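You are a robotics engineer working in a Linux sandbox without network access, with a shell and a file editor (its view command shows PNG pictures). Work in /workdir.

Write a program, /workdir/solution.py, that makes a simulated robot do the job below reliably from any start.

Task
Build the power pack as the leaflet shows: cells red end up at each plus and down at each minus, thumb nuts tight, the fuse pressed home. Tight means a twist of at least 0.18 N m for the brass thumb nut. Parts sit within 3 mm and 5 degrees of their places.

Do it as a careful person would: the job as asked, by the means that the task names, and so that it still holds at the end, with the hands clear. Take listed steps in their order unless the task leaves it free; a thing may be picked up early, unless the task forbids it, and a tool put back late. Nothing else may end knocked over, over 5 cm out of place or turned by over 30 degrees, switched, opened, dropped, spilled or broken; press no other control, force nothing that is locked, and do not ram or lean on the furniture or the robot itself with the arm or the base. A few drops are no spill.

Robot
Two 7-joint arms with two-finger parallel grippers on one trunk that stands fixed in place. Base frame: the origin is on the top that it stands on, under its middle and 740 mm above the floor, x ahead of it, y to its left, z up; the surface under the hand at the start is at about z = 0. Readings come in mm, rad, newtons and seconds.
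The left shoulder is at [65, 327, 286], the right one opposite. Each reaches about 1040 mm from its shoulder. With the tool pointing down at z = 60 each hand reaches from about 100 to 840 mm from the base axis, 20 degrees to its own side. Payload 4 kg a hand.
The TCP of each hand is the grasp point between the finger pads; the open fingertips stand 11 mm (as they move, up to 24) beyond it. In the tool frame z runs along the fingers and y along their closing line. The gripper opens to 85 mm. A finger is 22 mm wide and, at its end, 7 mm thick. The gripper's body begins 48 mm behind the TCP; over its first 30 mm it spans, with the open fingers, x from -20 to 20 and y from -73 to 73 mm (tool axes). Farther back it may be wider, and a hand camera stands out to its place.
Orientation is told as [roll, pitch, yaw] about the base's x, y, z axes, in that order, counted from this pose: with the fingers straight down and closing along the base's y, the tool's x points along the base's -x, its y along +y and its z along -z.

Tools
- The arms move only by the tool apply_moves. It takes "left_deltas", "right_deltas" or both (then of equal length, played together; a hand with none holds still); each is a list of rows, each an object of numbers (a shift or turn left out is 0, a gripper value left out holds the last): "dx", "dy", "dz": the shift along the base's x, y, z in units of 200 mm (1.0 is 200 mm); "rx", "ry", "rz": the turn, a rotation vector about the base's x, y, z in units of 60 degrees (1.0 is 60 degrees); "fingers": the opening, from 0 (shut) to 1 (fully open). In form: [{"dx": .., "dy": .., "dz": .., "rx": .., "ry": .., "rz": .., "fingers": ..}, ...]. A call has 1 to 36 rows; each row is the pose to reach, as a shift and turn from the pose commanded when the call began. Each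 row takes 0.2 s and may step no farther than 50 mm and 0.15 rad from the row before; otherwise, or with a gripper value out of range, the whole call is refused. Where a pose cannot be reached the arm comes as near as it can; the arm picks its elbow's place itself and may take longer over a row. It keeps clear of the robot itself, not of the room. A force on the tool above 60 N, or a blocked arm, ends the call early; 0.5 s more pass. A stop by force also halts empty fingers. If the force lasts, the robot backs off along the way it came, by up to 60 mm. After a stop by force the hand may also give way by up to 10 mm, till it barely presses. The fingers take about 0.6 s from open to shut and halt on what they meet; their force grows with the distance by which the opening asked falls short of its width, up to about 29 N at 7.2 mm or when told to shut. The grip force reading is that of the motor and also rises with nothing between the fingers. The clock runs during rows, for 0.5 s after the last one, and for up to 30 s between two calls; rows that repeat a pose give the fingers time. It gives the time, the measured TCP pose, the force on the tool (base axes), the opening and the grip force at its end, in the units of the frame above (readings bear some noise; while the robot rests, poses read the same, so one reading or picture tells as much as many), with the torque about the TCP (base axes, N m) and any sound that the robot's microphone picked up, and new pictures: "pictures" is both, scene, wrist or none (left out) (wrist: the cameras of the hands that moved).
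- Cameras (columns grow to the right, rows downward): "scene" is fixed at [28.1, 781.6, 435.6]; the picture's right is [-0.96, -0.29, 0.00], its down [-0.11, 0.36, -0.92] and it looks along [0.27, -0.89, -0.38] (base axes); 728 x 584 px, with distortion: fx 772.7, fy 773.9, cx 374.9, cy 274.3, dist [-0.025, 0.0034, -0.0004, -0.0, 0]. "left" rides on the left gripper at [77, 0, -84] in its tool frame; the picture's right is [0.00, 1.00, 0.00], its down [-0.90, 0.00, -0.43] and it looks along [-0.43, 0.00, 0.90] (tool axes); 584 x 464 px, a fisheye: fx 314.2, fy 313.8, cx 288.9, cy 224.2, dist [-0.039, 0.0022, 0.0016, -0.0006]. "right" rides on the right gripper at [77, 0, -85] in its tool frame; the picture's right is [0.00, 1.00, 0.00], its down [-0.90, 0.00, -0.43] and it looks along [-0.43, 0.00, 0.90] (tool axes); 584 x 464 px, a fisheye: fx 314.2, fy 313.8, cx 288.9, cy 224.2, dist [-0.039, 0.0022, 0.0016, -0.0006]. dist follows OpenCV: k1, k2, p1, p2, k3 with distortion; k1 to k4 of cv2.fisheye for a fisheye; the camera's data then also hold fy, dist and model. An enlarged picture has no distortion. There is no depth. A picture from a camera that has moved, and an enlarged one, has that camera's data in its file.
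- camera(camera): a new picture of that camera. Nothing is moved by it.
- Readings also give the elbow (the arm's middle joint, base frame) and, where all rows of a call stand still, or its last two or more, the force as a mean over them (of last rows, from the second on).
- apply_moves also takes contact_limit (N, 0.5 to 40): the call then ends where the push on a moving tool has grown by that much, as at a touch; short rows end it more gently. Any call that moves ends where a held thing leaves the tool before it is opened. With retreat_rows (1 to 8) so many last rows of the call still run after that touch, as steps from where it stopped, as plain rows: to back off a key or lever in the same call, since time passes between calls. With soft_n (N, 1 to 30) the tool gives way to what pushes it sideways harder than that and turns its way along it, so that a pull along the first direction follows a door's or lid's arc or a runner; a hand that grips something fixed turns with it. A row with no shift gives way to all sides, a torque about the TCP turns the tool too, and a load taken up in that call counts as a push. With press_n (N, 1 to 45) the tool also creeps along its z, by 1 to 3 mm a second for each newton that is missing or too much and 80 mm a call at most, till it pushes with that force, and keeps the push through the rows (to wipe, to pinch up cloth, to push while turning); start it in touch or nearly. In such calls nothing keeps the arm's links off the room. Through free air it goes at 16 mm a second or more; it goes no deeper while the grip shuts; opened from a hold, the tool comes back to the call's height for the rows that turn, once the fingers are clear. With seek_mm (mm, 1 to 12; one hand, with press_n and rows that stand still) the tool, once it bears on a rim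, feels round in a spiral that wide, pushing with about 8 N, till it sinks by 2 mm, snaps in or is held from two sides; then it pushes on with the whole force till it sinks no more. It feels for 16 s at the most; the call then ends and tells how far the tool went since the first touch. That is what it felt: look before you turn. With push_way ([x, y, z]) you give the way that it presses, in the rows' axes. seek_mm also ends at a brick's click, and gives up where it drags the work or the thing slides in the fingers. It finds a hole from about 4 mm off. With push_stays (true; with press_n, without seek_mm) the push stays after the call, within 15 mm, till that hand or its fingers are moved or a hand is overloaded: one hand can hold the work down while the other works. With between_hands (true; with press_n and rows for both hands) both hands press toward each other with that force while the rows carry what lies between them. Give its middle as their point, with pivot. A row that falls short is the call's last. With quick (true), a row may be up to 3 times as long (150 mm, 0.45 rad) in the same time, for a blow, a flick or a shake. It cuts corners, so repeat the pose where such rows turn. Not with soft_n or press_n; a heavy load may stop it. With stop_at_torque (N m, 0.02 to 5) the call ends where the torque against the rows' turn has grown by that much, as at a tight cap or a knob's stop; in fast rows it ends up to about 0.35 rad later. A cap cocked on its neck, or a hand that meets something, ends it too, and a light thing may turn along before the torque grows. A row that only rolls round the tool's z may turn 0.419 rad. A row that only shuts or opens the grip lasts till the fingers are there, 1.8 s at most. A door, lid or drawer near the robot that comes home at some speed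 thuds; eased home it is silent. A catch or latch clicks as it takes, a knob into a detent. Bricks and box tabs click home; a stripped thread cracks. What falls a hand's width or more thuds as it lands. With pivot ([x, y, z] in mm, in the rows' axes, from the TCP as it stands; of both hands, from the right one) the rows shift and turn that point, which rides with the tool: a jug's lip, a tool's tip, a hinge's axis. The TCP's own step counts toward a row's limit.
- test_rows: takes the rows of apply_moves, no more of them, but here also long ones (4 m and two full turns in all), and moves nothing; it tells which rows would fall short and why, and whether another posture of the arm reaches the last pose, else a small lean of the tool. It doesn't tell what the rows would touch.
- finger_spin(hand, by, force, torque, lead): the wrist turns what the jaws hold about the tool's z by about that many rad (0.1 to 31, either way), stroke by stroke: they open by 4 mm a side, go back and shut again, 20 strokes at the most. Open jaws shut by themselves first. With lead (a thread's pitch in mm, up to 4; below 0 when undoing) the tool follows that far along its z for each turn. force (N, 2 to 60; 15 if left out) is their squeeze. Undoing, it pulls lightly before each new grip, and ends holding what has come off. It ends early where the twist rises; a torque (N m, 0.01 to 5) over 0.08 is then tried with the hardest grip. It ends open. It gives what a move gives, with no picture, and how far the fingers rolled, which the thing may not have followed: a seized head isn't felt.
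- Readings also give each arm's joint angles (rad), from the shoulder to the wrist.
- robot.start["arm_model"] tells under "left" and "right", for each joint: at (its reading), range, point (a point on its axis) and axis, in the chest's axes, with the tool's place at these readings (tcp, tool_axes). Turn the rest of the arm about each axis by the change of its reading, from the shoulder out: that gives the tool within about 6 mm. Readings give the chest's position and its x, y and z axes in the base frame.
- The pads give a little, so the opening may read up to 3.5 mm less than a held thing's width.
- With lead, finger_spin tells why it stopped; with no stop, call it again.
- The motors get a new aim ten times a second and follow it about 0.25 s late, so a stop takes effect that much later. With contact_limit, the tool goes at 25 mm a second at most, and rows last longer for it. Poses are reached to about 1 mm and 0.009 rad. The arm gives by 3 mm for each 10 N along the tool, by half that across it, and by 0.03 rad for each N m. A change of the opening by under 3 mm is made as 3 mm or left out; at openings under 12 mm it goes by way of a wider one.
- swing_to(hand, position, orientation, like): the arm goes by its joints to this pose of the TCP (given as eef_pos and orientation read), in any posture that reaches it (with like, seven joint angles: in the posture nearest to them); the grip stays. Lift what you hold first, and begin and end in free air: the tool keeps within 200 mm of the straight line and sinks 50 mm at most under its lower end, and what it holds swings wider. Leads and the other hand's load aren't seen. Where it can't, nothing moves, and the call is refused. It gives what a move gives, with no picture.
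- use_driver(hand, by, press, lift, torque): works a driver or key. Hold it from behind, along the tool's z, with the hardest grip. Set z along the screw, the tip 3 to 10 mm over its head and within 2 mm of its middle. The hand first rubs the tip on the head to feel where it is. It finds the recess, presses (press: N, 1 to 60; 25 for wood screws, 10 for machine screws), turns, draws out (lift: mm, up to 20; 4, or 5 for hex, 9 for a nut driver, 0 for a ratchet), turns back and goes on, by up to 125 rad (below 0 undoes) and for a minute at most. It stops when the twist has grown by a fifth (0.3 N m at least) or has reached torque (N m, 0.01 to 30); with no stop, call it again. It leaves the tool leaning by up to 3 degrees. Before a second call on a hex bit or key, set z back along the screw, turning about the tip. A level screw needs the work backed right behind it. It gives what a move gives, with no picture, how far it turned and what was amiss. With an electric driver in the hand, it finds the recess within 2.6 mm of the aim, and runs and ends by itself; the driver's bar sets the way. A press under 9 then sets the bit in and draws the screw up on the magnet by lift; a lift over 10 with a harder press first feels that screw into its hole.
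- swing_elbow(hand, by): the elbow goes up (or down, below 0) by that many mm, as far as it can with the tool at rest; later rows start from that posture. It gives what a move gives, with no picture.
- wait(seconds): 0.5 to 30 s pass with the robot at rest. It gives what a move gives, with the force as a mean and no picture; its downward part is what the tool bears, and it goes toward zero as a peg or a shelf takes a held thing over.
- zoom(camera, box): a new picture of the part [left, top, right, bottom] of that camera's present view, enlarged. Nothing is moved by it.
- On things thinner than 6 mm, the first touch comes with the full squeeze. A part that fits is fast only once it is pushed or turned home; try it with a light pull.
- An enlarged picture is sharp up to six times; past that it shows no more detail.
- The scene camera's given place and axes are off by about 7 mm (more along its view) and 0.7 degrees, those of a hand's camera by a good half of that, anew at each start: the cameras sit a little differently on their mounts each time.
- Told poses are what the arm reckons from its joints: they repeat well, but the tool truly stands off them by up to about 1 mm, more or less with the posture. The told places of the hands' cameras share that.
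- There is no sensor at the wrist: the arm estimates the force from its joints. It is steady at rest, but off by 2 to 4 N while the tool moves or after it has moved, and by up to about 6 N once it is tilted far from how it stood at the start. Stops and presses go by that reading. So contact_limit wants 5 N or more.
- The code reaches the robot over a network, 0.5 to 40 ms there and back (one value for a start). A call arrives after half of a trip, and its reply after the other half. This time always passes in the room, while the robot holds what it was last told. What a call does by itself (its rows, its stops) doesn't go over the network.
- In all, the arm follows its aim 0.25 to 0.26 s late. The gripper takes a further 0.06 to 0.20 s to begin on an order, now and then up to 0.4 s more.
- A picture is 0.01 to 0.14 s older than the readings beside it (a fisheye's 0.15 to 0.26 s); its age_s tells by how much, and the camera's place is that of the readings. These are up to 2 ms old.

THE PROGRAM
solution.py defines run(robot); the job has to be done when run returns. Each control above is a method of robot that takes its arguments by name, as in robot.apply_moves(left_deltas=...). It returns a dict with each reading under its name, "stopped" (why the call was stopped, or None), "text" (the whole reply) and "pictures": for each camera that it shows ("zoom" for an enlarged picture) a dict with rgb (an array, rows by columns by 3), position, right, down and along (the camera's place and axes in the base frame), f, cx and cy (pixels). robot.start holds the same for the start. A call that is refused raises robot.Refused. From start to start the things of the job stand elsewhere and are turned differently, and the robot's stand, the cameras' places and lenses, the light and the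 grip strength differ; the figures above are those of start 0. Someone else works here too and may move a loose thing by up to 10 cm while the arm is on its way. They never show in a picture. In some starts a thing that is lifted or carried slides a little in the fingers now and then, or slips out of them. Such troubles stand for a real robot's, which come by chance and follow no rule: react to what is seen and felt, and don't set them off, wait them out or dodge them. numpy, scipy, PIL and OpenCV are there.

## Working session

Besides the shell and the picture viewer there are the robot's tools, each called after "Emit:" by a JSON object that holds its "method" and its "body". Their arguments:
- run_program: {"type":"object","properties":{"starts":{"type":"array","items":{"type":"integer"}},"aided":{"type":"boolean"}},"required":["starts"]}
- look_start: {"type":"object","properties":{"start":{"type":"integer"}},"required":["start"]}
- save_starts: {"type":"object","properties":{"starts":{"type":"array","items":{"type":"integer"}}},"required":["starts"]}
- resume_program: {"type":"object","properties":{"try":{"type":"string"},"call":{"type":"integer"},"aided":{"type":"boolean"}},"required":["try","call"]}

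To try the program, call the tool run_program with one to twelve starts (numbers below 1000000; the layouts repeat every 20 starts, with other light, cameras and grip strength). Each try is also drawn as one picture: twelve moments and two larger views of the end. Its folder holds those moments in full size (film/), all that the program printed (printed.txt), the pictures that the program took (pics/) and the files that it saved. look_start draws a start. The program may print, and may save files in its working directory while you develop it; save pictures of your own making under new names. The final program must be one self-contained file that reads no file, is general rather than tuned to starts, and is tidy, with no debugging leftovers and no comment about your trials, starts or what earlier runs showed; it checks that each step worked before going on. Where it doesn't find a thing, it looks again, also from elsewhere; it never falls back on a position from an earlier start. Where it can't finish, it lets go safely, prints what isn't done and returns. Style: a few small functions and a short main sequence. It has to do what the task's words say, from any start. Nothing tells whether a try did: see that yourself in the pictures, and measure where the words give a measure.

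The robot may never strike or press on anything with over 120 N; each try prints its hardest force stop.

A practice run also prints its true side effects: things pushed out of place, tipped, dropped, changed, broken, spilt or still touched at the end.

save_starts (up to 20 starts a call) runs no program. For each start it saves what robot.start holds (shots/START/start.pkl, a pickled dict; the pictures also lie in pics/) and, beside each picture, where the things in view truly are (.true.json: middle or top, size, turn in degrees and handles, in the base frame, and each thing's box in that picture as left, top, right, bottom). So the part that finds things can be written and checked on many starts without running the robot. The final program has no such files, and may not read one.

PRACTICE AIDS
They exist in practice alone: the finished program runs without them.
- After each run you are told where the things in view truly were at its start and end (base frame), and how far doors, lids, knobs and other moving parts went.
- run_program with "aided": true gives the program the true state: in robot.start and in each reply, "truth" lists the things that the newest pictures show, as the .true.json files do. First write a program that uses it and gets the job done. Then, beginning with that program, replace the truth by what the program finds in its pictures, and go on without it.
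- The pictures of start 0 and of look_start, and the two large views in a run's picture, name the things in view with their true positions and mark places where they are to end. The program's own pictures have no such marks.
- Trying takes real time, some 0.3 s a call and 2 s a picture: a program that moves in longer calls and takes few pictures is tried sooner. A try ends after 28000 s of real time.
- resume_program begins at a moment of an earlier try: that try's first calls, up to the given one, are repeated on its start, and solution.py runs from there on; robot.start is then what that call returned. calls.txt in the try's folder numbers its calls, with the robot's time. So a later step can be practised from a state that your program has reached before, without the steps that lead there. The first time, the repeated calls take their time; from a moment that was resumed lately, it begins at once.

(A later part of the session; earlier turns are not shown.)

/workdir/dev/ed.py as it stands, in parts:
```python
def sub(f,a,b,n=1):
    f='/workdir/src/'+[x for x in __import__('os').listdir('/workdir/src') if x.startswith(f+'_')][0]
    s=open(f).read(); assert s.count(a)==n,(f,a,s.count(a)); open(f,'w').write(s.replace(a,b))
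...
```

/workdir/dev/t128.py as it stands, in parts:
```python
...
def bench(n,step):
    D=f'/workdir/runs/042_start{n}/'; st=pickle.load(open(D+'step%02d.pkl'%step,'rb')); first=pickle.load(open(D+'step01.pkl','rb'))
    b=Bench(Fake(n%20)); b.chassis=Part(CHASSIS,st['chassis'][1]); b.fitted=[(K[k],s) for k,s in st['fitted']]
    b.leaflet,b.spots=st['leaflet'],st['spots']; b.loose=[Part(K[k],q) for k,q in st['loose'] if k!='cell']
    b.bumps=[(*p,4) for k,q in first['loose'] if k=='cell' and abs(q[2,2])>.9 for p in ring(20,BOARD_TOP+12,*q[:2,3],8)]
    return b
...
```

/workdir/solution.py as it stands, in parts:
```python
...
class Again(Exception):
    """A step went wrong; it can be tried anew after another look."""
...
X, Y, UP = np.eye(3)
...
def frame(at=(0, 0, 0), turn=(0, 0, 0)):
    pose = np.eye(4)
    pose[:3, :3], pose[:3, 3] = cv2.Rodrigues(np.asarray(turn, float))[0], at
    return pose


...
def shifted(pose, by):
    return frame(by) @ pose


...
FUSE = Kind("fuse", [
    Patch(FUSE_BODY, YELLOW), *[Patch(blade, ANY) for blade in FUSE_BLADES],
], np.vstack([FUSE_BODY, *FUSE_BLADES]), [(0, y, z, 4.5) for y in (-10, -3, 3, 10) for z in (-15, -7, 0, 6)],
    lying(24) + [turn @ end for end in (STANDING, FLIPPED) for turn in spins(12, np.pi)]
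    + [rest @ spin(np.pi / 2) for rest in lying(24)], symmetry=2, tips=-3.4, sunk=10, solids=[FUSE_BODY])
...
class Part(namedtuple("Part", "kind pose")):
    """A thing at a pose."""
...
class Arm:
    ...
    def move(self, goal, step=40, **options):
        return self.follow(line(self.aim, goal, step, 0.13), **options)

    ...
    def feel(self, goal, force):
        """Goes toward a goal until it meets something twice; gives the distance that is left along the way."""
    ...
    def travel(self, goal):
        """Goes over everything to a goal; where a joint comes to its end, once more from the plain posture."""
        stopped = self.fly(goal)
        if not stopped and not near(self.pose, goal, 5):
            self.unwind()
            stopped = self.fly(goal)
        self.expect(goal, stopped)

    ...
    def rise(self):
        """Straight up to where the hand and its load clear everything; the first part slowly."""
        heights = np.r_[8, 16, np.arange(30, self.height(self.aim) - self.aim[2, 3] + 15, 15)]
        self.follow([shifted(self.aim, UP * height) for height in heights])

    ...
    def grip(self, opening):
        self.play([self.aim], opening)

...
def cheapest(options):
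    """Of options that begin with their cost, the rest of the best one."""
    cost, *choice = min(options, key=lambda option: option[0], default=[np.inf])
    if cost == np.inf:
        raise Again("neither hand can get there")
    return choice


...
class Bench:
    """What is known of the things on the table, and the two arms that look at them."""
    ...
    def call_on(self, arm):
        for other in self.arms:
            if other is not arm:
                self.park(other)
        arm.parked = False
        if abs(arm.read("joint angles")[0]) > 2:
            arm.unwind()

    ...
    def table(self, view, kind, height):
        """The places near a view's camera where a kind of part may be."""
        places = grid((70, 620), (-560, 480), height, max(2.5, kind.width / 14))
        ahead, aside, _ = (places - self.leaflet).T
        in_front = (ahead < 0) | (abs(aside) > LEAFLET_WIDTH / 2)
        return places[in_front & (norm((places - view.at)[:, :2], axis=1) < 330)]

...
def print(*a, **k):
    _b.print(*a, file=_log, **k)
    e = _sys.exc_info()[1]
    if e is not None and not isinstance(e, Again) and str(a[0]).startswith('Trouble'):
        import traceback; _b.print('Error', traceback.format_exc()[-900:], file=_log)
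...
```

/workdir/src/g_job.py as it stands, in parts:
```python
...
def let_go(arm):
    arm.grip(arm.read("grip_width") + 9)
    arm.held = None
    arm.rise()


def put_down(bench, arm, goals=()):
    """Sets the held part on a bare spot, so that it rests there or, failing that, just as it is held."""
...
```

Emit:
{"method": "run_program", "body": {"starts": [240,241,242,243,247,248,250,251], "aided": true}}

```text
start 240: the program ran to its end; ended at 1919 s after 717 calls; force stops 0; side effects: none; picture: runs/054_start240/film.png
truly, at the start (base frame, mm): power pack chassis middle [226.0, 34.0, 45.0], turned -150.0 degrees; pack cell middle [258.0, 332.0, 41.0], turned -92.0 degrees; pack cell middle [256.0, 262.0, 41.0], turned -92.0 degrees; pack cell middle [308.0, 330.0, 41.0], turned -92.0 degrees; pack cell middle [306.0, 260.0, 41.0], turned -92.0 degrees; pack cell middle [358.0, 329.0, 41.0], turned -92.0 degrees; pack cell middle [356.0, 259.0, 41.0], turned -92.0 degrees; pack cell middle [408.0, 327.0, 41.0], turned -92.0 degrees; pack cell middle [406.0, 257.0, 41.0], turned -92.0 degrees; contact plate middle [422.0, -225.0, 28.0], turned -92.0 degrees; spacer tube middle [329.0, -171.0, 42.0], turned -92.0 degrees; spacer tube middle [325.0, -271.0, 42.0], turned -92.0 degrees; brass thumb nut middle [195.0, -127.0, 16.0], turned 7.0 degrees; brass thumb nut middle [196.0, -320.0, 16.0], turned -49.0 degrees; yellow fuse middle [235.0, -265.0, 13.0], turned -18.0 degrees; blue work shirt middle [296.0, 691.0, 41.0], its own corners (two of the hem, then the upper outer ends) [[340.0, 826.0, 2.0], [314.0, 690.0, 1.0], [220.0, 776.0, 3.0], [374.0, 760.0, 1.0]], the middle of its top edge [288.0, 552.0, 9.0], 13% lying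 open
truly, at the end (base frame, mm): power pack chassis middle [226.0, 34.0, 45.0], turned -150.0 degrees; pack cell middle [258.0, 332.0, 41.0], turned -92.0 degrees; pack cell middle [256.0, 262.0, 41.0], turned -92.0 degrees; pack cell middle [308.0, 330.0, 41.0], turned -92.0 degrees; pack cell middle [306.0, 260.0, 41.0], turned -92.0 degrees; pack cell middle [358.0, 329.0, 41.0], turned -92.0 degrees; pack cell middle [356.0, 259.0, 41.0], turned -92.0 degrees; pack cell middle [408.0, 327.0, 41.0], turned -92.0 degrees; pack cell middle [406.0, 257.0, 41.0], turned -92.0 degrees; contact plate middle [422.0, -225.0, 28.0], turned -92.0 degrees; spacer tube middle [329.0, -171.0, 42.0], turned -92.0 degrees; spacer tube middle [325.0, -271.0, 42.0], turned -93.0 degrees; brass thumb nut middle [195.0, -127.0, 16.0], turned 7.0 degrees; brass thumb nut middle [419.0, 63.0, 12.0], turned 0.0 degrees; yellow fuse middle [453.0, -80.0, 5.0], turned -50.0 degrees; blue work shirt middle [296.0, 691.0, 41.0], its own corners (two of the hem, then the upper outer ends) [[340.0, 826.0, 2.0], [314.0, 690.0, 1.0], [220.0, 776.0, 3.0], [374.0, 760.0, 1.0]], the middle of its top edge [288.0, 552.0, 9.0], 13% lying open
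  taken fuse laid True [252. -75.] attempt 1
  taken thumb nut laid True [262. -82.] attempt 5
  NOT taken fuse [452. -84.]

start 241: the program ran to its end; ended at 2721 s after 1040 calls; force stops 0; side effects: none; picture: runs/054_start241/film.png
truly, at the start (base frame, mm): power pack chassis middle [274.0, -62.0, 45.0], turned -48.0 degrees; pack cell middle [205.0, 240.0, 41.0], turned -113.0 degrees; pack cell middle [254.0, 174.0, 41.0], turned -89.0 degrees; pack cell middle [303.0, 245.0, 41.0], turned -89.0 degrees; pack cell middle [304.0, 175.0, 41.0], turned -89.0 degrees; pack cell middle [353.0, 246.0, 41.0], turned -89.0 degrees; pack cell middle [354.0, 176.0, 41.0], turned -89.0 degrees; pack cell middle [403.0, 247.0, 41.0], turned -89.0 degrees; pack cell middle [456.0, 164.0, 41.0], turned 24.0 degrees; contact plate middle [430.0, -316.0, 28.0], turned -90.0 degrees; spacer tube middle [335.0, -266.0, 42.0], turned -90.0 degrees; spacer tube middle [335.0, -366.0, 42.0], turned -90.0 degrees; brass thumb nut middle [247.0, -213.0, 16.0], turned 113.0 degrees; brass thumb nut middle [199.0, -394.0, 16.0], turned 137.0 degrees; yellow fuse middle [208.0, -312.0, 13.0], turned -55.0 degrees; power pack leaflet middle [610.0, -60.0, 133.0], turned -90.0 degrees
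truly, at the end (base frame, mm): power pack chassis middle [274.0, -62.0, 45.0], turned -48.0 degrees; pack cell middle [205.0, 240.0, 41.0], turned -113.0 degrees; pack cell middle [254.0, 174.0, 41.0], turned -89.0 degrees; pack cell middle [303.0, 245.0, 41.0], turned -89.0 degrees; pack cell middle [304.0, 175.0, 41.0], turned -89.0 degrees; pack cell middle [353.0, 246.0, 41.0], turned -89.0 degrees; pack cell middle [354.0, 176.0, 41.0], turned -89.0 degrees; pack cell middle [403.0, 247.0, 41.0], turned -89.0 degrees; pack cell middle [456.0, 164.0, 41.0], turned 24.0 degrees; contact plate middle [430.0, -316.0, 28.0], turned -90.0 degrees; spacer tube middle [335.0, -266.0, 42.0], turned -90.0 degrees; spacer tube middle [335.0, -366.0, 42.0], turned -90.0 degrees; brass thumb nut middle [247.0, -213.0, 16.0], turned 113.0 degrees; brass thumb nut middle [420.0, 20.0, 8.0], turned 89.0 degrees; yellow fuse middle [436.0, -62.0, 5.0], turned 104.0 degrees; blue work shirt middle [296.0, 591.0, 41.0], its own corners (two of the hem, then the upper outer ends) [[340.0, 726.0, 2.0], [314.0, 590.0, 1.0], [220.0, 676.0, 3.0], [374.0, 660.0, 1.0]], the middle of its top edge [288.0, 452.0, 9.0], 13% lying open
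  NOT taken fuse [ 465. -178.]
  taken thumb nut laid True [ 395. -178.] attempt 1
  taken fuse laid True [ 385. -174.] attempt 2

start 242: the program ran to its end; ended at 1147 s after 428 calls; force stops 0; side effects: none; picture: runs/054_start242/film.png
truly, at the start (base frame, mm): power pack chassis middle [271.0, -74.0, 45.0], turned -135.0 degrees; pack cell middle [264.0, 243.0, 41.0], turned -92.0 degrees; pack cell middle [262.0, 173.0, 41.0], turned -92.0 degrees; pack cell middle [314.0, 241.0, 41.0], turned -92.0 degrees; pack cell middle [312.0, 171.0, 41.0], turned -92.0 degrees; pack cell middle [364.0, 239.0, 41.0], turned -92.0 degrees; pack cell middle [361.0, 169.0, 41.0], turned -92.0 degrees; pack cell middle [414.0, 237.0, 41.0], turned -92.0 degrees; pack cell middle [411.0, 167.0, 41.0], turned -92.0 degrees; contact plate middle [431.0, -330.0, 28.0], turned -93.0 degrees; spacer tube middle [339.0, -275.0, 42.0], turned -93.0 degrees; spacer tube middle [333.0, -374.0, 42.0], turned -93.0 degrees; brass thumb nut middle [252.0, -215.0, 16.0], turned 25.0 degrees; brass thumb nut middle [191.0, -425.0, 16.0], turned 104.0 degrees; yellow fuse middle [207.0, -272.0, 13.0], turned -44.0 degrees; pack cells board middle [338.0, 205.0, 12.0], turned -92.0 degrees
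truly, at the end (base frame, mm): power pack chassis middle [271.0, -74.0, 45.0], turned -135.0 degrees; pack cell middle [264.0, 243.0, 41.0], turned -92.0 degrees; pack cell middle [262.0, 173.0, 41.0], turned -92.0 degrees; pack cell middle [314.0, 241.0, 41.0], turned -92.0 degrees; pack cell middle [312.0, 171.0, 41.0], turned -92.0 degrees; pack cell middle [364.0, 239.0, 41.0], turned -92.0 degrees; pack cell middle [361.0, 169.0, 41.0], turned -92.0 degrees; pack cell middle [414.0, 237.0, 41.0], turned -92.0 degrees; pack cell middle [411.0, 167.0, 41.0], turned -92.0 degrees; contact plate middle [431.0, -330.0, 28.0], turned -93.0 degrees; spacer tube middle [339.0, -275.0, 42.0], turned -93.0 degrees; spacer tube middle [333.0, -374.0, 42.0], turned -93.0 degrees; brass thumb nut middle [252.0, -215.0, 16.0], turned 25.0 degrees; brass thumb nut middle [440.0, -59.0, 8.0], turned 116.0 degrees; yellow fuse middle [381.0, -136.0, 5.0], turned -16.0 degrees; blue work shirt middle [296.0, 591.0, 41.0], its own corners (two of the hem, then the upper outer ends) [[340.0, 726.0, 2.0], [314.0, 590.0, 1.0], [220.0, 676.0, 3.0], [374.0, 660.0, 1.0]], the middle of its top edge [288.0, 452.0, 9.0], 13% lying open
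  taken fuse laid True [ 432. -184.] attempt 1
  taken thumb nut laid True [ 382. -189.] attempt 1
  taken fuse laid True [ 322. -183.] attempt 4

start 243: the program ran to its end; ended at 2982 s after 1112 calls; force stops 0; side effects: none; picture: runs/054_start243/film.png
truly, at the start (base frame, mm): power pack chassis middle [389.0, -32.0, 45.0], turned -155.0 degrees; pack cell middle [253.0, 297.0, 41.0], turned -86.0 degrees; pack cell middle [258.0, 227.0, 41.0], turned -86.0 degrees; pack cell middle [303.0, 300.0, 41.0], turned -86.0 degrees; pack cell middle [308.0, 231.0, 41.0], turned -86.0 degrees; pack cell middle [353.0, 304.0, 41.0], turned -86.0 degrees; pack cell middle [358.0, 234.0, 41.0], turned -86.0 degrees; pack cell middle [403.0, 308.0, 41.0], turned -86.0 degrees; pack cell middle [393.0, 260.0, 41.0], turned -42.0 degrees; contact plate middle [432.0, -272.0, 28.0], turned -91.0 degrees; spacer tube middle [337.0, -221.0, 42.0], turned -91.0 degrees; spacer tube middle [336.0, -321.0, 42.0], turned -91.0 degrees; brass thumb nut middle [240.0, -221.0, 16.0], turned -177.0 degrees; brass thumb nut middle [226.0, -358.0, 16.0], turned -162.0 degrees; yellow fuse middle [233.0, -301.0, 13.0], turned -40.0 degrees; power pack leaflet middle [610.0, -10.0, 133.0], turned -90.0 degrees
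truly, at the end (base frame, mm): power pack chassis middle [389.0, -32.0, 45.0], turned -155.0 degrees; pack cell middle [253.0, 297.0, 41.0], turned -86.0 degrees; pack cell middle [258.0, 227.0, 41.0], turned -86.0 degrees; pack cell middle [303.0, 300.0, 41.0], turned -86.0 degrees; pack cell middle [308.0, 231.0, 41.0], turned -86.0 degrees; pack cell middle [353.0, 304.0, 41.0], turned -86.0 degrees; pack cell middle [358.0, 234.0, 41.0], turned -86.0 degrees; pack cell middle [403.0, 308.0, 41.0], turned -86.0 degrees; pack cell middle [393.0, 260.0, 41.0], turned -42.0 degrees; contact plate middle [432.0, -272.0, 28.0], turned -91.0 degrees; spacer tube middle [337.0, -221.0, 42.0], turned -91.0 degrees; spacer tube middle [336.0, -321.0, 42.0], turned -91.0 degrees; brass thumb nut middle [240.0, -221.0, 16.0], turned -177.0 degrees; brass thumb nut middle [441.0, 101.0, 8.0], turned -167.0 degrees; yellow fuse middle [216.0, -63.0, 5.0], turned 135.0 degrees; blue work shirt middle [296.0, 641.0, 41.0], its own corners (two of the hem, then the upper outer ends) [[340.0, 776.0, 2.0], [314.0, 640.0, 1.0], [220.0, 726.0, 3.0], [374.0, 710.0, 1.0]], the middle of its top edge [288.0, 502.0, 9.0], 13% lying open
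  NOT taken fuse [ 285. -131.]
  taken thumb nut laid True [ 435. -134.] attempt 1
  taken fuse laid False [ 215. -133.] attempt 2

start 247: the program ran to its end; ended at 1616 s after 603 calls; force stops 0; side effects: none; picture: runs/054_start247/film.png
truly, at the start (base frame, mm): power pack chassis middle [228.0, -96.0, 45.0], turned 173.0 degrees; pack cell middle [192.0, 222.0, 41.0], turned -139.0 degrees; pack cell middle [256.0, 155.0, 41.0], turned -87.0 degrees; pack cell middle [302.0, 228.0, 41.0], turned -87.0 degrees; pack cell middle [306.0, 158.0, 41.0], turned -87.0 degrees; pack cell middle [352.0, 230.0, 41.0], turned -87.0 degrees; pack cell middle [356.0, 160.0, 41.0], turned -87.0 degrees; pack cell middle [402.0, 232.0, 41.0], turned -87.0 degrees; pack cell middle [406.0, 162.0, 41.0], turned -87.0 degrees; contact plate middle [430.0, -316.0, 28.0], turned -90.0 degrees; spacer tube middle [335.0, -266.0, 42.0], turned -90.0 degrees; spacer tube middle [335.0, -366.0, 42.0], turned -90.0 degrees; brass thumb nut middle [232.0, -276.0, 16.0], turned -24.0 degrees; brass thumb nut middle [229.0, -415.0, 16.0], turned -23.0 degrees; yellow fuse middle [202.0, -323.0, 13.0], turned 123.0 degrees; power pack leaflet middle [598.0, -46.0, 133.0], turned -90.0 degrees
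truly, at the end (base frame, mm): power pack chassis middle [228.0, -96.0, 45.0], turned 173.0 degrees; pack cell middle [192.0, 222.0, 41.0], turned -139.0 degrees; pack cell middle [256.0, 155.0, 41.0], turned -87.0 degrees; pack cell middle [302.0, 228.0, 41.0], turned -87.0 degrees; pack cell middle [306.0, 158.0, 41.0], turned -87.0 degrees; pack cell middle [352.0, 230.0, 41.0], turned -87.0 degrees; pack cell middle [356.0, 160.0, 41.0], turned -87.0 degrees; pack cell middle [402.0, 232.0, 41.0], turned -87.0 degrees; pack cell middle [406.0, 162.0, 41.0], turned -87.0 degrees; contact plate middle [430.0, -316.0, 28.0], turned -90.0 degrees; spacer tube middle [335.0, -266.0, 42.0], turned -90.0 degrees; spacer tube middle [335.0, -366.0, 42.0], turned -90.0 degrees; brass thumb nut middle [420.0, -79.0, 8.0], turned -36.0 degrees; brass thumb nut middle [229.0, -415.0, 16.0], turned -23.0 degrees; yellow fuse middle [430.0, -175.0, 5.0], turned 119.0 degrees; blue work shirt middle [296.0, 591.0, 41.0], its own corners (two of the hem, then the upper outer ends) [[340.0, 726.0, 2.0], [314.0, 590.0, 1.0], [220.0, 676.0, 3.0], [374.0, 660.0, 1.0]], the middle of its top edge [288.0, 452.0, 9.0], 13% lying open
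  taken fuse laid True [ 365. -176.] attempt 2
  taken thumb nut laid True [ 405. -179.] attempt 1
  NOT taken fuse [ 435. -173.]

start 248: the program ran to its end; ended at 2513 s after 937 calls; force stops 0; side effects: none; picture: runs/054_start248/film.png
truly, at the start (base frame, mm): power pack chassis middle [367.0, -23.0, 45.0], turned -69.0 degrees; pack cell middle [224.0, 274.0, 41.0], turned 28.0 degrees; pack cell middle [258.0, 218.0, 41.0], turned -85.0 degrees; pack cell middle [302.0, 292.0, 41.0], turned -85.0 degrees; pack cell middle [307.0, 222.0, 41.0], turned -85.0 degrees; pack cell middle [352.0, 296.0, 41.0], turned -85.0 degrees; pack cell middle [357.0, 226.0, 41.0], turned -85.0 degrees; pack cell middle [402.0, 300.0, 41.0], turned -85.0 degrees; pack cell middle [407.0, 230.0, 41.0], turned -85.0 degrees; contact plate middle [430.0, -266.0, 28.0], turned -90.0 degrees; spacer tube middle [335.0, -216.0, 42.0], turned -90.0 degrees; spacer tube middle [335.0, -316.0, 42.0], turned -90.0 degrees; brass thumb nut middle [228.0, -156.0, 16.0], turned -133.0 degrees; brass thumb nut middle [236.0, -316.0, 16.0], turned -100.0 degrees; yellow fuse middle [210.0, -264.0, 13.0], turned -142.0 degrees; power pack leaflet middle [602.0, 20.0, 133.0], turned -90.0 degrees
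truly, at the end (base frame, mm): power pack chassis middle [367.0, -23.0, 45.0], turned -69.0 degrees; pack cell middle [224.0, 274.0, 41.0], turned 28.0 degrees; pack cell middle [258.0, 218.0, 41.0], turned -85.0 degrees; pack cell middle [302.0, 292.0, 41.0], turned -85.0 degrees; pack cell middle [307.0, 222.0, 41.0], turned -85.0 degrees; pack cell middle [352.0, 296.0, 41.0], turned -85.0 degrees; pack cell middle [357.0, 226.0, 41.0], turned -85.0 degrees; pack cell middle [402.0, 300.0, 41.0], turned -85.0 degrees; pack cell middle [407.0, 230.0, 41.0], turned -85.0 degrees; contact plate middle [430.0, -266.0, 28.0], turned -90.0 degrees; spacer tube middle [335.0, -216.0, 42.0], turned -90.0 degrees; spacer tube middle [335.0, -316.0, 42.0], turned -90.0 degrees; brass thumb nut middle [228.0, -156.0, 16.0], turned -133.0 degrees; brass thumb nut middle [261.0, -59.0, 8.0], turned -91.0 degrees; yellow fuse middle [204.0, -76.0, 5.0], turned -45.0 degrees; blue work shirt middle [296.0, 641.0, 41.0], its own corners (two of the hem, then the upper outer ends) [[340.0, 776.0, 2.0], [314.0, 640.0, 1.0], [220.0, 726.0, 3.0], [374.0, 710.0, 1.0]], the middle of its top edge [288.0, 502.0, 9.0], 13% lying open
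  NOT taken fuse [ 475. -127.]
  taken thumb nut laid True [ 285. -128.] attempt 1
  taken fuse laid True [ 275. -126.] attempt 4

start 250: the program ran to its end; ended at 773 s after 304 calls; force stops 0; side effects: none; picture: runs/054_start250/film.png
truly, at the start (base frame, mm): power pack chassis middle [219.0, -20.0, 45.0], turned 63.0 degrees; pack cell middle [251.0, 286.0, 41.0], turned -87.0 degrees; pack cell middle [255.0, 216.0, 41.0], turned -87.0 degrees; pack cell middle [301.0, 288.0, 41.0], turned -87.0 degrees; pack cell middle [304.0, 218.0, 41.0], turned -87.0 degrees; pack cell middle [351.0, 291.0, 41.0], turned -87.0 degrees; pack cell middle [354.0, 221.0, 41.0], turned -87.0 degrees; pack cell middle [401.0, 293.0, 41.0], turned -87.0 degrees; pack cell middle [404.0, 224.0, 41.0], turned -87.0 degrees; contact plate middle [430.0, -266.0, 28.0], turned -90.0 degrees; spacer tube middle [335.0, -216.0, 42.0], turned -90.0 degrees; spacer tube middle [335.0, -316.0, 42.0], turned -90.0 degrees; brass thumb nut middle [191.0, -172.0, 16.0], turned 114.0 degrees; brass thumb nut middle [205.0, -362.0, 16.0], turned 9.0 degrees; yellow fuse middle [197.0, -254.0, 13.0], turned -90.0 degrees; power pack leaflet middle [607.0, 50.0, 133.0], turned -92.0 degrees
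truly, at the end (base frame, mm): power pack chassis middle [219.0, -20.0, 45.0], turned 63.0 degrees; pack cell middle [251.0, 286.0, 41.0], turned -87.0 degrees; pack cell middle [255.0, 216.0, 41.0], turned -87.0 degrees; pack cell middle [301.0, 288.0, 41.0], turned -87.0 degrees; pack cell middle [304.0, 218.0, 41.0], turned -87.0 degrees; pack cell middle [351.0, 291.0, 41.0], turned -87.0 degrees; pack cell middle [354.0, 221.0, 41.0], turned -87.0 degrees; pack cell middle [401.0, 293.0, 41.0], turned -87.0 degrees; pack cell middle [404.0, 224.0, 41.0], turned -87.0 degrees; contact plate middle [430.0, -266.0, 28.0], turned -90.0 degrees; spacer tube middle [335.0, -216.0, 42.0], turned -90.0 degrees; spacer tube middle [335.0, -316.0, 42.0], turned -90.0 degrees; brass thumb nut middle [440.0, 1.0, 8.0], turned 114.0 degrees; brass thumb nut middle [205.0, -362.0, 16.0], turned 9.0 degrees; yellow fuse middle [376.0, -64.0, 5.0], turned 135.0 degrees; blue work shirt middle [296.0, 641.0, 41.0], its own corners (two of the hem, then the upper outer ends) [[340.0, 776.0, 2.0], [314.0, 640.0, 1.0], [220.0, 726.0, 3.0], [374.0, 710.0, 1.0]], the middle of its top edge [288.0, 502.0, 9.0], 13% lying open
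  taken fuse laid True [ 425. -127.] attempt 1
  taken thumb nut laid True [ 335. -129.] attempt 1
  taken fuse laid True [ 295. -127.] attempt 1

start 251: the program ran to its end; ended at 3418 s after 1303 calls; force stops 0; side effects: none; picture: runs/054_start251/film.png
truly, at the start (base frame, mm): power pack chassis middle [214.0, -23.0, 45.0], turned 58.0 degrees; pack cell middle [256.0, 299.0, 41.0], turned -87.0 degrees; pack cell middle [260.0, 229.0, 41.0], turned -87.0 degrees; pack cell middle [306.0, 302.0, 41.0], turned -87.0 degrees; pack cell middle [310.0, 232.0, 41.0], turned -87.0 degrees; pack cell middle [356.0, 305.0, 41.0], turned -87.0 degrees; pack cell middle [360.0, 235.0, 41.0], turned -87.0 degrees; pack cell middle [406.0, 308.0, 41.0], turned -87.0 degrees; pack cell middle [410.0, 238.0, 41.0], turned -87.0 degrees; contact plate middle [423.0, -292.0, 28.0], turned -97.0 degrees; spacer tube middle [335.0, -231.0, 42.0], turned -97.0 degrees; spacer tube middle [322.0, -330.0, 42.0], turned -97.0 degrees; brass thumb nut middle [206.0, -162.0, 16.0], turned -35.0 degrees; brass thumb nut middle [196.0, -313.0, 16.0], turned 40.0 degrees; yellow fuse middle [213.0, -262.0, 13.0], turned -63.0 degrees; pack cells board middle [333.0, 269.0, 12.0], turned -87.0 degrees
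truly, at the end (base frame, mm): power pack chassis middle [214.0, -23.0, 45.0], turned 58.0 degrees; pack cell middle [256.0, 299.0, 41.0], turned -87.0 degrees; pack cell middle [260.0, 229.0, 41.0], turned -87.0 degrees; pack cell middle [306.0, 302.0, 41.0], turned -87.0 degrees; pack cell middle [310.0, 232.0, 41.0], turned -87.0 degrees; pack cell middle [356.0, 305.0, 41.0], turned -87.0 degrees; pack cell middle [360.0, 235.0, 41.0], turned -87.0 degrees; pack cell middle [406.0, 308.0, 41.0], turned -87.0 degrees; pack cell middle [410.0, 238.0, 41.0], turned -87.0 degrees; contact plate middle [423.0, -292.0, 28.0], turned -97.0 degrees; spacer tube middle [335.0, -231.0, 42.0], turned -97.0 degrees; spacer tube middle [322.0, -330.0, 42.0], turned -97.0 degrees; brass thumb nut middle [440.0, -60.0, 8.0], turned -38.0 degrees; brass thumb nut middle [338.0, -113.0, 8.0], turned 44.0 degrees; yellow fuse middle [437.0, 16.0, 5.0], turned 135.0 degrees; blue work shirt middle [296.0, 641.0, 41.0], its own corners (two of the hem, then the upper outer ends) [[340.0, 776.0, 2.0], [314.0, 640.0, 1.0], [220.0, 726.0, 3.0], [374.0, 710.0, 1.0]], the middle of its top edge [288.0, 502.0, 9.0], 13% lying open
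  NOT taken fuse [ 406. -153.]
  taken thumb nut laid True [ 257. -136.] attempt 3
  taken fuse laid True [ 258. -128.] attempt 4
```

```bash
cd /workdir && cp solution_052.py solution.py && for s in 240 241 242 243 247 248 250 251; do echo "== $s presses $(grep -c press_n runs/054_start$s/log.txt) errors $(grep -c '^Error' runs/054_start$s/log.txt)"; grep -E "Trouble" runs/054_start$s/log.txt | cut -c10-60 | sort | uniq -c | sort -rn | head -5; done; grep -h press_n runs/054_start24[0237]/log.txt | cut -c1-150 | head -8
```

```text
== 240 presses 2 errors 0
      5 the fingers did not close on the fuse.
      3 look first.
      2 the fingers did not close on the thumb nut.
      2 no fuse is within reach.
      1 the thumb nut is not in the fingers as it was.
== 241 presses 5 errors 0
     13 the fingers did not close on the fuse.
      5 no fuse is within reach.
      3 look first.
      1 the fingers did not close on the thumb nut.
== 242 presses 1 errors 0
      3 look first.
      2 the fingers did not close on the fuse.
      1 no fuse is within reach.
== 243 presses 6 errors 0
     15 the fingers did not close on the fuse.
      7 no fuse is within reach.
      3 look first.
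== 247 presses 2 errors 0
      6 the fingers did not close on the fuse.
      3 look first.
      2 no fuse is within reach.
== 248 presses 6 errors 0
     10 the fingers did not close on the fuse.
      6 no fuse is within reach.
      3 look first.
== 250 presses 0 errors 0
      3 look first.
== 251 presses 7 errors 0
     16 the fingers did not close on the fuse.
      7 no fuse is within reach.
      3 look first.
      1 the thumb nut is not in the fingers as it was.
      1 the fingers did not close on the thumb nut.
  #513 1353.0 l apply n34 {'press_n': 5} p[443.6 -74.3  32.7] o[-0.8 -0.3 30.1] F[-0.2 -3.4  5.5] M[ 0.13 -0.26 -0.02] w0.0/33.4 q[ 0.7  0.9 -0.1  1.4
  #629 1669.3 l apply n34 {'press_n': 5} p[442.7 -73.6  32.9] o[-1.  -0.1 29.7] F[ 0.6 -4.4  4. ] M[ 0.22 -0.2  -0.08] w0.0/32.4 q[ 0.7  0.9 -0.3  1.4
  #360 931.4 l apply n34 {'press_n': 5} p[ 324.9 -171.4   23.2] o[-0.3  0.5 90. ] F[-0.3 -5.3  5.1] M[-0.02 -0.06  0.19] w0.0/22.7 q[ 0.9  0.9 -0.3  1
  #204 478.9 l apply n34 {'press_n': 5} p[ 284.3 -117.7   32.7] o[-0.7  0.  -0.1] F[-0.7 -3.   4.9] M[-0.2   0.06 -0.26] w0.0/16.2 q[ 0.8  0.9 -0.5  1
  #318 800.0 l apply n34 {'press_n': 5} p[ 284.3 -117.5   32.5] o[-0.5 -0.1  0. ] F[-2.  -2.4  4.4] M[-0.56 -0.28 -0.06] w0.0/16.0 q[ 0.9  0.8 -0.3  1
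  #581 1491.7 l apply n34 {'press_n': 5} p[ 283.9 -117.2   32.7] o[-0.5 -0.1  0. ] F[-1.2 -2.4  4.9] M[-0.72 -0.18 -0.03] w0.0/16.3 q[ 0.6  1.  -0.9  
  #811 2125.3 l apply n34 {'press_n': 5} p[ 284.7 -115.9   32.8] o[-0.5  0.2  0.1] F[ 0.  -3.   4.4] M[-0.31 -0.35 -0.22] w0.0/16.4 q[ 0.5  1.2 -1.3  
  #927 2450.1 l apply n34 {'press_n': 5} p[ 284.6 -115.1   32.7] o[-1.  -0.1  0.1] F[ 0.3 -2.4  4.7] M[-0.48 -0.02 -0.09] w0.0/16.5 q[ 0.5  1.2 -1.2  
```

```bash
cd /workdir && for s in 247 242; do echo "== $s"; awk '/^STEP/{n++} n>=7' runs/054_start$s/log.txt | grep -E "Trouble|SURVEY|FEEL|press_n|STEP" | sed -E "s/SURVEY.*\('fuse', ([^)]*)\).*/SURVEY fuse \1/" | cut -c1-130 | head -34; done
```

```text
== 247
STEP 6 take  real 2216
Trouble: look first.
SURVEY fuse 435, -175, 0
  FEEL left 5.5
Trouble: the fingers did not close on the fuse.
SURVEY fuse 432, -172, 0
  FEEL left 4.7
Trouble: the fingers did not close on the fuse.
SURVEY fuse 435, -170, 0
  FEEL left 4.3
  #397 1038.1 l apply n34 {'press_n': 5} p[ 427.5 -162.2   32.1] o[-0.8  0.  29.8] F[ 1.8 -1.4  6.5] M[0.06 0.08 0.03] w0.0/20.7 q
Trouble: no fuse is within reach.
SURVEY fuse 435, -170, 0
  FEEL left 5.6
Trouble: the fingers did not close on the fuse.
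SURVEY fuse 432, -170, 0
  FEEL left 6.5
Trouble: the fingers did not close on the fuse.
SURVEY fuse 432, -167, 0
  FEEL left 4.1
  #513 1360.1 l apply n34 {'press_n': 5} p[ 427.1 -161.4   31.7] o[-0.6  0.1 29.9] F[ 1.7 -1.3  4.7] M[ 0.14 -0.3   0.08] w0.0/19.
Trouble: no fuse is within reach.
SURVEY fuse 435, -170, 0
  FEEL left 5.7
Trouble: the fingers did not close on the fuse.
SURVEY fuse 432, -167, 0
SURVEY fuse 432, -167, 0
STEP 7 clear_away  real 4976
== 242
STEP 6 take  real 1599
Trouble: look first.
SURVEY fuse 325, -180, 0
  FEEL left 4.2
Trouble: the fingers did not close on the fuse.
SURVEY fuse 322, -180, 0
  FEEL left 4.7
Trouble: the fingers did not close on the fuse.
SURVEY fuse 322, -180, 0
  FEEL left 4.6
  #360 931.4 l apply n34 {'press_n': 5} p[ 324.9 -171.4   23.2] o[-0.3  0.5 90. ] F[-0.3 -5.3  5.1] M[-0.02 -0.06  0.19] w0.0/22.7
Trouble: no fuse is within reach.
SURVEY fuse 322, -140, 0
  FEEL left -0.3
  FEEL left 3.8
SURVEY fuse 380, -140, 0
STEP 7 clear_away  real 3560
```

```bash
cd /workdir && cp src_052/g_job.py src/g_job.py && python - <<'EOF'
import sys; sys.path.insert(0,'dev')
from ed import sub
sub('g','''def shove(bench, part):
    """Slides a part that cannot be grasped toward the middle of the table with the shut fingertips."""
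''','''def ways_to_shove(bench, part):
    """The cost, the arm, its pose behind the part and the way; the cheapest lead toward the middle of the table."""
''')
sub('g','''    arm, start, way = cheapest(options)
    bench.call_on(arm)
    arm.grip(0)
    arm.travel(shifted(start, UP * 60))
    arm.feel(start, 7)
    arm.move(shifted(arm.aim, UP * 2 + way * 50), 8, contact_limit=7)
''','''    return options


def shove(bench, part):
    """Slides a part that cannot be grasped with the shut fingertips, from a side where they can get down beside it."""
    options = ways_to_shove(bench, part)
    while options:
        arm, start, way = cheapest(options)
        bench.call_on(arm)
        arm.grip(0)
        arm.travel(shifted(start, UP * 60))
        if arm.feel(start, 7) < 3:
            arm.move(shifted(arm.aim, UP * 2 + way * 50), 8, contact_limit=7)
            return
        arm.rise()
        options = [option for option in options if norm(option[3] - way) > 0.1]
''')
sub('g','''        put_down(bench, arm)
    else:
        let_go(arm)
''','''        put_down(bench, arm)
        raise Again("the fuse had fallen into its holder")
    let_go(arm)
''')
EOF
dev/build.sh; awk 'length>120' solution.py; diff solution_052.py solution.py | grep -c '^[<>]'; grep -l "within reach" runs/0[345]*_start*/log.txt 2>/dev/null | grep -v 05[34] | while read f; do echo "$f $(grep -B3 'within reach' $f | grep FEEL | tr -d '\n')"; done | tail -12
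timeout 100 python - <<'EOF'
import pickle, types, numpy as np, solution as s
d = pickle.load(open('runs/054_start247/step06.pkl', 'rb'))
K = {k.name: k for k in (s.CELL, s.TUBE, s.PLATE, s.NUT, s.FUSE, s.CHASSIS)}
b = s.Bench.__new__(s.Bench); b.fitted, b.bumps, b.leaflet = [], [], d['leaflet']
b.chassis = s.Part(s.CHASSIS, d['chassis'][1]); b.call_on = lambda arm: None
fuse = s.Part(s.FUSE, s.frame((433, -172, 0), s.UP * 0.7) @ s.FUSE.rests[0])
b.loose = [s.Part(K[k], p) for k, p in d['loose'] if k != 'fuse'] + [fuse]; b.arms = []
for name, side in (('left', 1), ('right', -1)):
    a = s.Arm.__new__(s.Arm); a.name, a.side, a.shoulder, a.aim = name, side, np.array([60., 330 * side, 286]), np.eye(4)
    a.grip = a.travel = lambda *x: None; a.rise = lambda: None
    a.feel = lambda goal, f: print('feel', goal[:3, 3].round()) or (4.5 if goal[1, 3] - 9 < -196 else 0)
    a.move = lambda goal, *x, **k: print('push', goal[:3, 3].round()); b.arms.append(a)
s.shove(b, fuse)
EOF
```

```text
1577 solution.py
30
runs/050_start223/log.txt 
runs/050_start225/log.txt 
runs/050_start230/log.txt 
runs/050_start231/log.txt 
runs/050_start233/log.txt 
runs/050_start238/log.txt 
runs/051_start224/log.txt   FEEL left 0.4  FEEL left 0.7
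runs/051_start226/log.txt 
runs/051_start227/log.txt   FEEL left -0.7
runs/051_start229/log.txt   FEEL left -0.0
runs/051_start230/log.txt 
runs/051_start236/log.txt   FEEL left 0.2
feel [ 450. -202.   27.]
feel [ 460. -188.   28.]
feel [ 433. -212.   27.]
feel [ 468. -172.   27.]
push [-50.   0.   2.]
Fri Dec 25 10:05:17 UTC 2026
```

Emit:
{"method": "run_program", "body": {"starts": [312,315,317,318]}}

```text
start 312: the program ran to its end; ended at 1277 s after 613 calls; force stops 0; side effects: none; picture: runs/055_start312/film.png
truly, at the start (base frame, mm): power pack chassis middle [286.0, 50.0, 45.0], turned 89.0 degrees; pack cell middle [210.0, 308.0, 41.0], turned -148.0 degrees; pack cell middle [252.0, 250.0, 41.0], turned -89.0 degrees; pack cell middle [301.0, 321.0, 41.0], turned -89.0 degrees; pack cell middle [302.0, 251.0, 41.0], turned -89.0 degrees; pack cell middle [351.0, 322.0, 41.0], turned -89.0 degrees; pack cell middle [352.0, 252.0, 41.0], turned -89.0 degrees; pack cell middle [401.0, 323.0, 41.0], turned -89.0 degrees; pack cell middle [402.0, 253.0, 41.0], turned -89.0 degrees; contact plate middle [418.0, -213.0, 28.0], turned -88.0 degrees; spacer tube middle [321.0, -167.0, 42.0], turned -88.0 degrees; spacer tube middle [325.0, -267.0, 42.0], turned -88.0 degrees; brass thumb nut middle [234.0, -105.0, 16.0], turned -8.0 degrees; brass thumb nut middle [244.0, -265.0, 16.0], turned 20.0 degrees; yellow fuse middle [204.0, -185.0, 13.0], turned 142.0 degrees; power pack leaflet middle [598.0, 57.0, 133.0], turned -88.0 degrees
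truly, at the end (base frame, mm): power pack chassis middle [286.0, 53.0, 45.0], turned 87.0 degrees; pack cell middle [269.0, 67.0, 40.0], turned -123.0 degrees; pack cell middle [268.0, 42.0, 40.0], turned -108.0 degrees; pack cell middle [307.0, 89.0, 40.0], turned 56.0 degrees; pack cell middle [271.0, 91.0, 40.0], turned -95.0 degrees; pack cell middle [302.0, 15.0, 40.0], turned -93.0 degrees; pack cell middle [305.0, 64.0, 40.0], turned -108.0 degrees; pack cell middle [304.0, 39.0, 40.0], turned -76.0 degrees; pack cell middle [266.0, 17.0, 40.0], turned -4.0 degrees; contact plate middle [287.0, 54.0, 81.0], turned 86.0 degrees; brass thumb nut middle [290.0, 121.0, 84.0], turned -41.0 degrees; brass thumb nut middle [282.0, -15.0, 84.0], turned -14.0 degrees; yellow fuse middle [287.0, 53.0, 93.0], turned -94.0 degrees; blue work shirt middle [296.0, 691.0, 41.0], its own corners (two of the hem, then the upper outer ends) [[340.0, 826.0, 2.0], [314.0, 690.0, 1.0], [220.0, 776.0, 3.0], [374.0, 760.0, 1.0]], the middle of its top edge [288.0, 552.0, 9.0], 13% lying open

start 315: the program ran to its end; ended at 1247 s after 600 calls; force stops 0; side effects: none; picture: runs/055_start315/film.png
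truly, at the start (base frame, mm): power pack chassis middle [317.0, 56.0, 45.0], turned 95.0 degrees; pack cell middle [257.0, 342.0, 41.0], turned -90.0 degrees; pack cell middle [257.0, 272.0, 41.0], turned -90.0 degrees; pack cell middle [307.0, 342.0, 41.0], turned -90.0 degrees; pack cell middle [307.0, 272.0, 41.0], turned -90.0 degrees; pack cell middle [357.0, 342.0, 41.0], turned -90.0 degrees; pack cell middle [357.0, 272.0, 41.0], turned -90.0 degrees; pack cell middle [407.0, 342.0, 41.0], turned -90.0 degrees; pack cell middle [475.0, 260.0, 41.0], turned 156.0 degrees; contact plate middle [427.0, -230.0, 28.0], turned -94.0 degrees; spacer tube middle [335.0, -174.0, 42.0], turned -94.0 degrees; spacer tube middle [328.0, -274.0, 42.0], turned -94.0 degrees; brass thumb nut middle [247.0, -148.0, 16.0], turned -94.0 degrees; brass thumb nut middle [205.0, -318.0, 16.0], turned 14.0 degrees; yellow fuse middle [242.0, -217.0, 24.0], turned -94.0 degrees; power pack leaflet middle [605.0, 26.0, 133.0], turned -90.0 degrees
truly, at the end (base frame, mm): power pack chassis middle [316.0, 56.0, 45.0], turned 92.0 degrees; pack cell middle [298.0, 68.0, 40.0], turned -74.0 degrees; pack cell middle [332.0, 95.0, 40.0], turned 57.0 degrees; pack cell middle [297.0, 93.0, 40.0], turned -86.0 degrees; pack cell middle [298.0, 43.0, 40.0], turned -118.0 degrees; pack cell middle [334.0, 69.0, 40.0], turned -104.0 degrees; pack cell middle [335.0, 19.0, 40.0], turned -89.0 degrees; pack cell middle [334.0, 44.0, 40.0], turned -180.0 degrees; pack cell middle [299.0, 18.0, 40.0], turned -118.0 degrees; contact plate middle [316.0, 57.0, 81.0], turned 91.0 degrees; spacer tube middle [318.0, -12.0, 38.0], turned -61.0 degrees; brass thumb nut middle [318.0, -12.0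, 84.0], turned -5.0 degrees; yellow fuse middle [316.0, 56.0, 93.0], turned -89.0 degrees; blue work shirt middle [296.0, 690.0, 41.0], its own corners (two of the hem, then the upper outer ends) [[340.0, 826.0, 2.0], [314.0, 690.0, 1.0], [220.0, 776.0, 3.0], [374.0, 760.0, 1.0]], the middle of its top edge [288.0, 552.0, 9.0], 13% lying open

start 317: the program ran to its end; ended at 1980 s after 872 calls; force stops 0; side effects: none; picture: runs/055_start317/film.png
truly, at the start (base frame, mm): power pack chassis middle [241.0, 87.0, 45.0], turned -15.0 degrees; pack cell middle [141.0, 319.0, 9.0], turned 90.0 degrees; pack cell middle [260.0, 261.0, 41.0], turned -90.0 degrees; pack cell middle [310.0, 331.0, 41.0], turned -90.0 degrees; pack cell middle [310.0, 261.0, 41.0], turned -90.0 degrees; pack cell middle [360.0, 331.0, 41.0], turned -90.0 degrees; pack cell middle [360.0, 261.0, 41.0], turned -90.0 degrees; pack cell middle [410.0, 331.0, 41.0], turned -90.0 degrees; pack cell middle [410.0, 261.0, 41.0], turned -90.0 degrees; contact plate middle [424.0, -217.0, 28.0], turned -86.0 degrees; spacer tube middle [326.0, -173.0, 42.0], turned -86.0 degrees; spacer tube middle [333.0, -273.0, 42.0], turned -86.0 degrees; brass thumb nut middle [230.0, -145.0, 16.0], turned 42.0 degrees; brass thumb nut middle [248.0, -325.0, 16.0], turned 159.0 degrees; yellow fuse middle [220.0, -246.0, 13.0], turned 1.0 degrees; power pack leaflet middle [609.0, 17.0, 133.0], turned -90.0 degrees
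truly, at the end (base frame, mm): power pack chassis middle [240.0, 87.0, 45.0], turned -17.0 degrees; pack cell middle [257.0, 101.0, 40.0], turned 18.0 degrees; pack cell middle [233.0, 109.0, 40.0], turned -93.0 degrees; pack cell middle [281.0, 95.0, 40.0], turned -95.0 degrees; pack cell middle [223.0, 74.0, 40.0], turned -59.0 degrees; pack cell middle [198.0, 82.0, 40.0], turned -130.0 degrees; pack cell middle [246.0, 67.0, 40.0], turned -111.0 degrees; pack cell middle [270.0, 60.0, 40.0], turned -179.0 degrees; pack cell middle [209.0, 116.0, 40.0], turned 133.0 degrees; contact plate middle [240.0, 87.0, 81.0], turned -17.0 degrees; spacer tube middle [175.0, 107.0, 38.0], turned -92.0 degrees; brass thumb nut middle [305.0, 68.0, 84.0], turned 9.0 degrees; brass thumb nut middle [174.0, 107.0, 84.0], turned 110.0 degrees; yellow fuse middle [240.0, 87.0, 93.0], turned -17.0 degrees; blue work shirt middle [296.0, 691.0, 41.0], its own corners (two of the hem, then the upper outer ends) [[340.0, 826.0, 2.0], [314.0, 690.0, 1.0], [220.0, 776.0, 3.0], [374.0, 760.0, 1.0]], the middle of its top edge [288.0, 552.0, 9.0], 13% lying open
Trouble: the cell is not in the fingers as it was.
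Trouble: the cell is not where it was.
Trouble: the cell is not where it was.
Trouble: the cell is not in the fingers as it was.
Trouble: the fingers did not close on the fuse.
Trouble: the left hand did not get there: stopped in row 4 (left hand): the held thing left the tool; the commanded pose is now the measured one.

start 318: the program ran to its end; ended at 1312 s after 630 calls; force stops 0; side effects: none; picture: runs/055_start318/film.png
truly, at the start (base frame, mm): power pack chassis middle [159.0, 40.0, 45.0], turned 85.0 degrees; pack cell middle [214.0, 319.0, 41.0], turned -89.0 degrees; pack cell middle [215.0, 249.0, 41.0], turned -89.0 degrees; pack cell middle [264.0, 320.0, 41.0], turned -89.0 degrees; pack cell middle [265.0, 250.0, 41.0], turned -89.0 degrees; pack cell middle [314.0, 321.0, 41.0], turned -89.0 degrees; pack cell middle [315.0, 251.0, 41.0], turned -89.0 degrees; pack cell middle [364.0, 322.0, 41.0], turned -89.0 degrees; pack cell middle [430.0, 244.0, 41.0], turned 29.0 degrees; contact plate middle [372.0, -200.0, 28.0], turned -89.0 degrees; spacer tube middle [276.0, -152.0, 42.0], turned -89.0 degrees; spacer tube middle [278.0, -252.0, 42.0], turned -89.0 degrees; brass thumb nut middle [177.0, -173.0, 16.0], turned 15.0 degrees; brass thumb nut middle [168.0, -284.0, 16.0], turned -88.0 degrees; yellow fuse middle [155.0, -243.0, 13.0], turned -89.0 degrees; power pack leaflet middle [560.0, 40.0, 133.0], turned -90.0 degrees
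truly, at the end (base frame, mm): power pack chassis middle [161.0, 37.0, 45.0], turned 83.0 degrees; pack cell middle [145.0, 52.0, 40.0], turned -70.0 degrees; pack cell middle [177.0, 23.0, 40.0], turned 18.0 degrees; pack cell middle [148.0, 77.0, 40.0], turned -93.0 degrees; pack cell middle [183.0, 72.0, 40.0], turned -92.0 degrees; pack cell middle [180.0, 47.0, 40.0], turned -66.0 degrees; pack cell middle [138.0, 2.0, 40.0], turned -141.0 degrees; pack cell middle [141.0, 27.0, 40.0], turned 65.0 degrees; pack cell middle [174.0, -3.0, 40.0], turned 24.0 degrees; contact plate middle [161.0, 38.0, 81.0], turned 82.0 degrees; brass thumb nut middle [153.0, -30.0, 84.0], turned -150.0 degrees; yellow fuse middle [161.0, 39.0, 93.0], turned -97.0 degrees; blue work shirt middle [246.0, 691.0, 41.0], its own corners (two of the hem, then the upper outer ends) [[290.0, 826.0, 2.0], [264.0, 690.0, 1.0], [170.0, 776.0, 3.0], [324.0, 760.0, 1.0]], the middle of its top edge [238.0, 552.0, 9.0], 13% lying open
```

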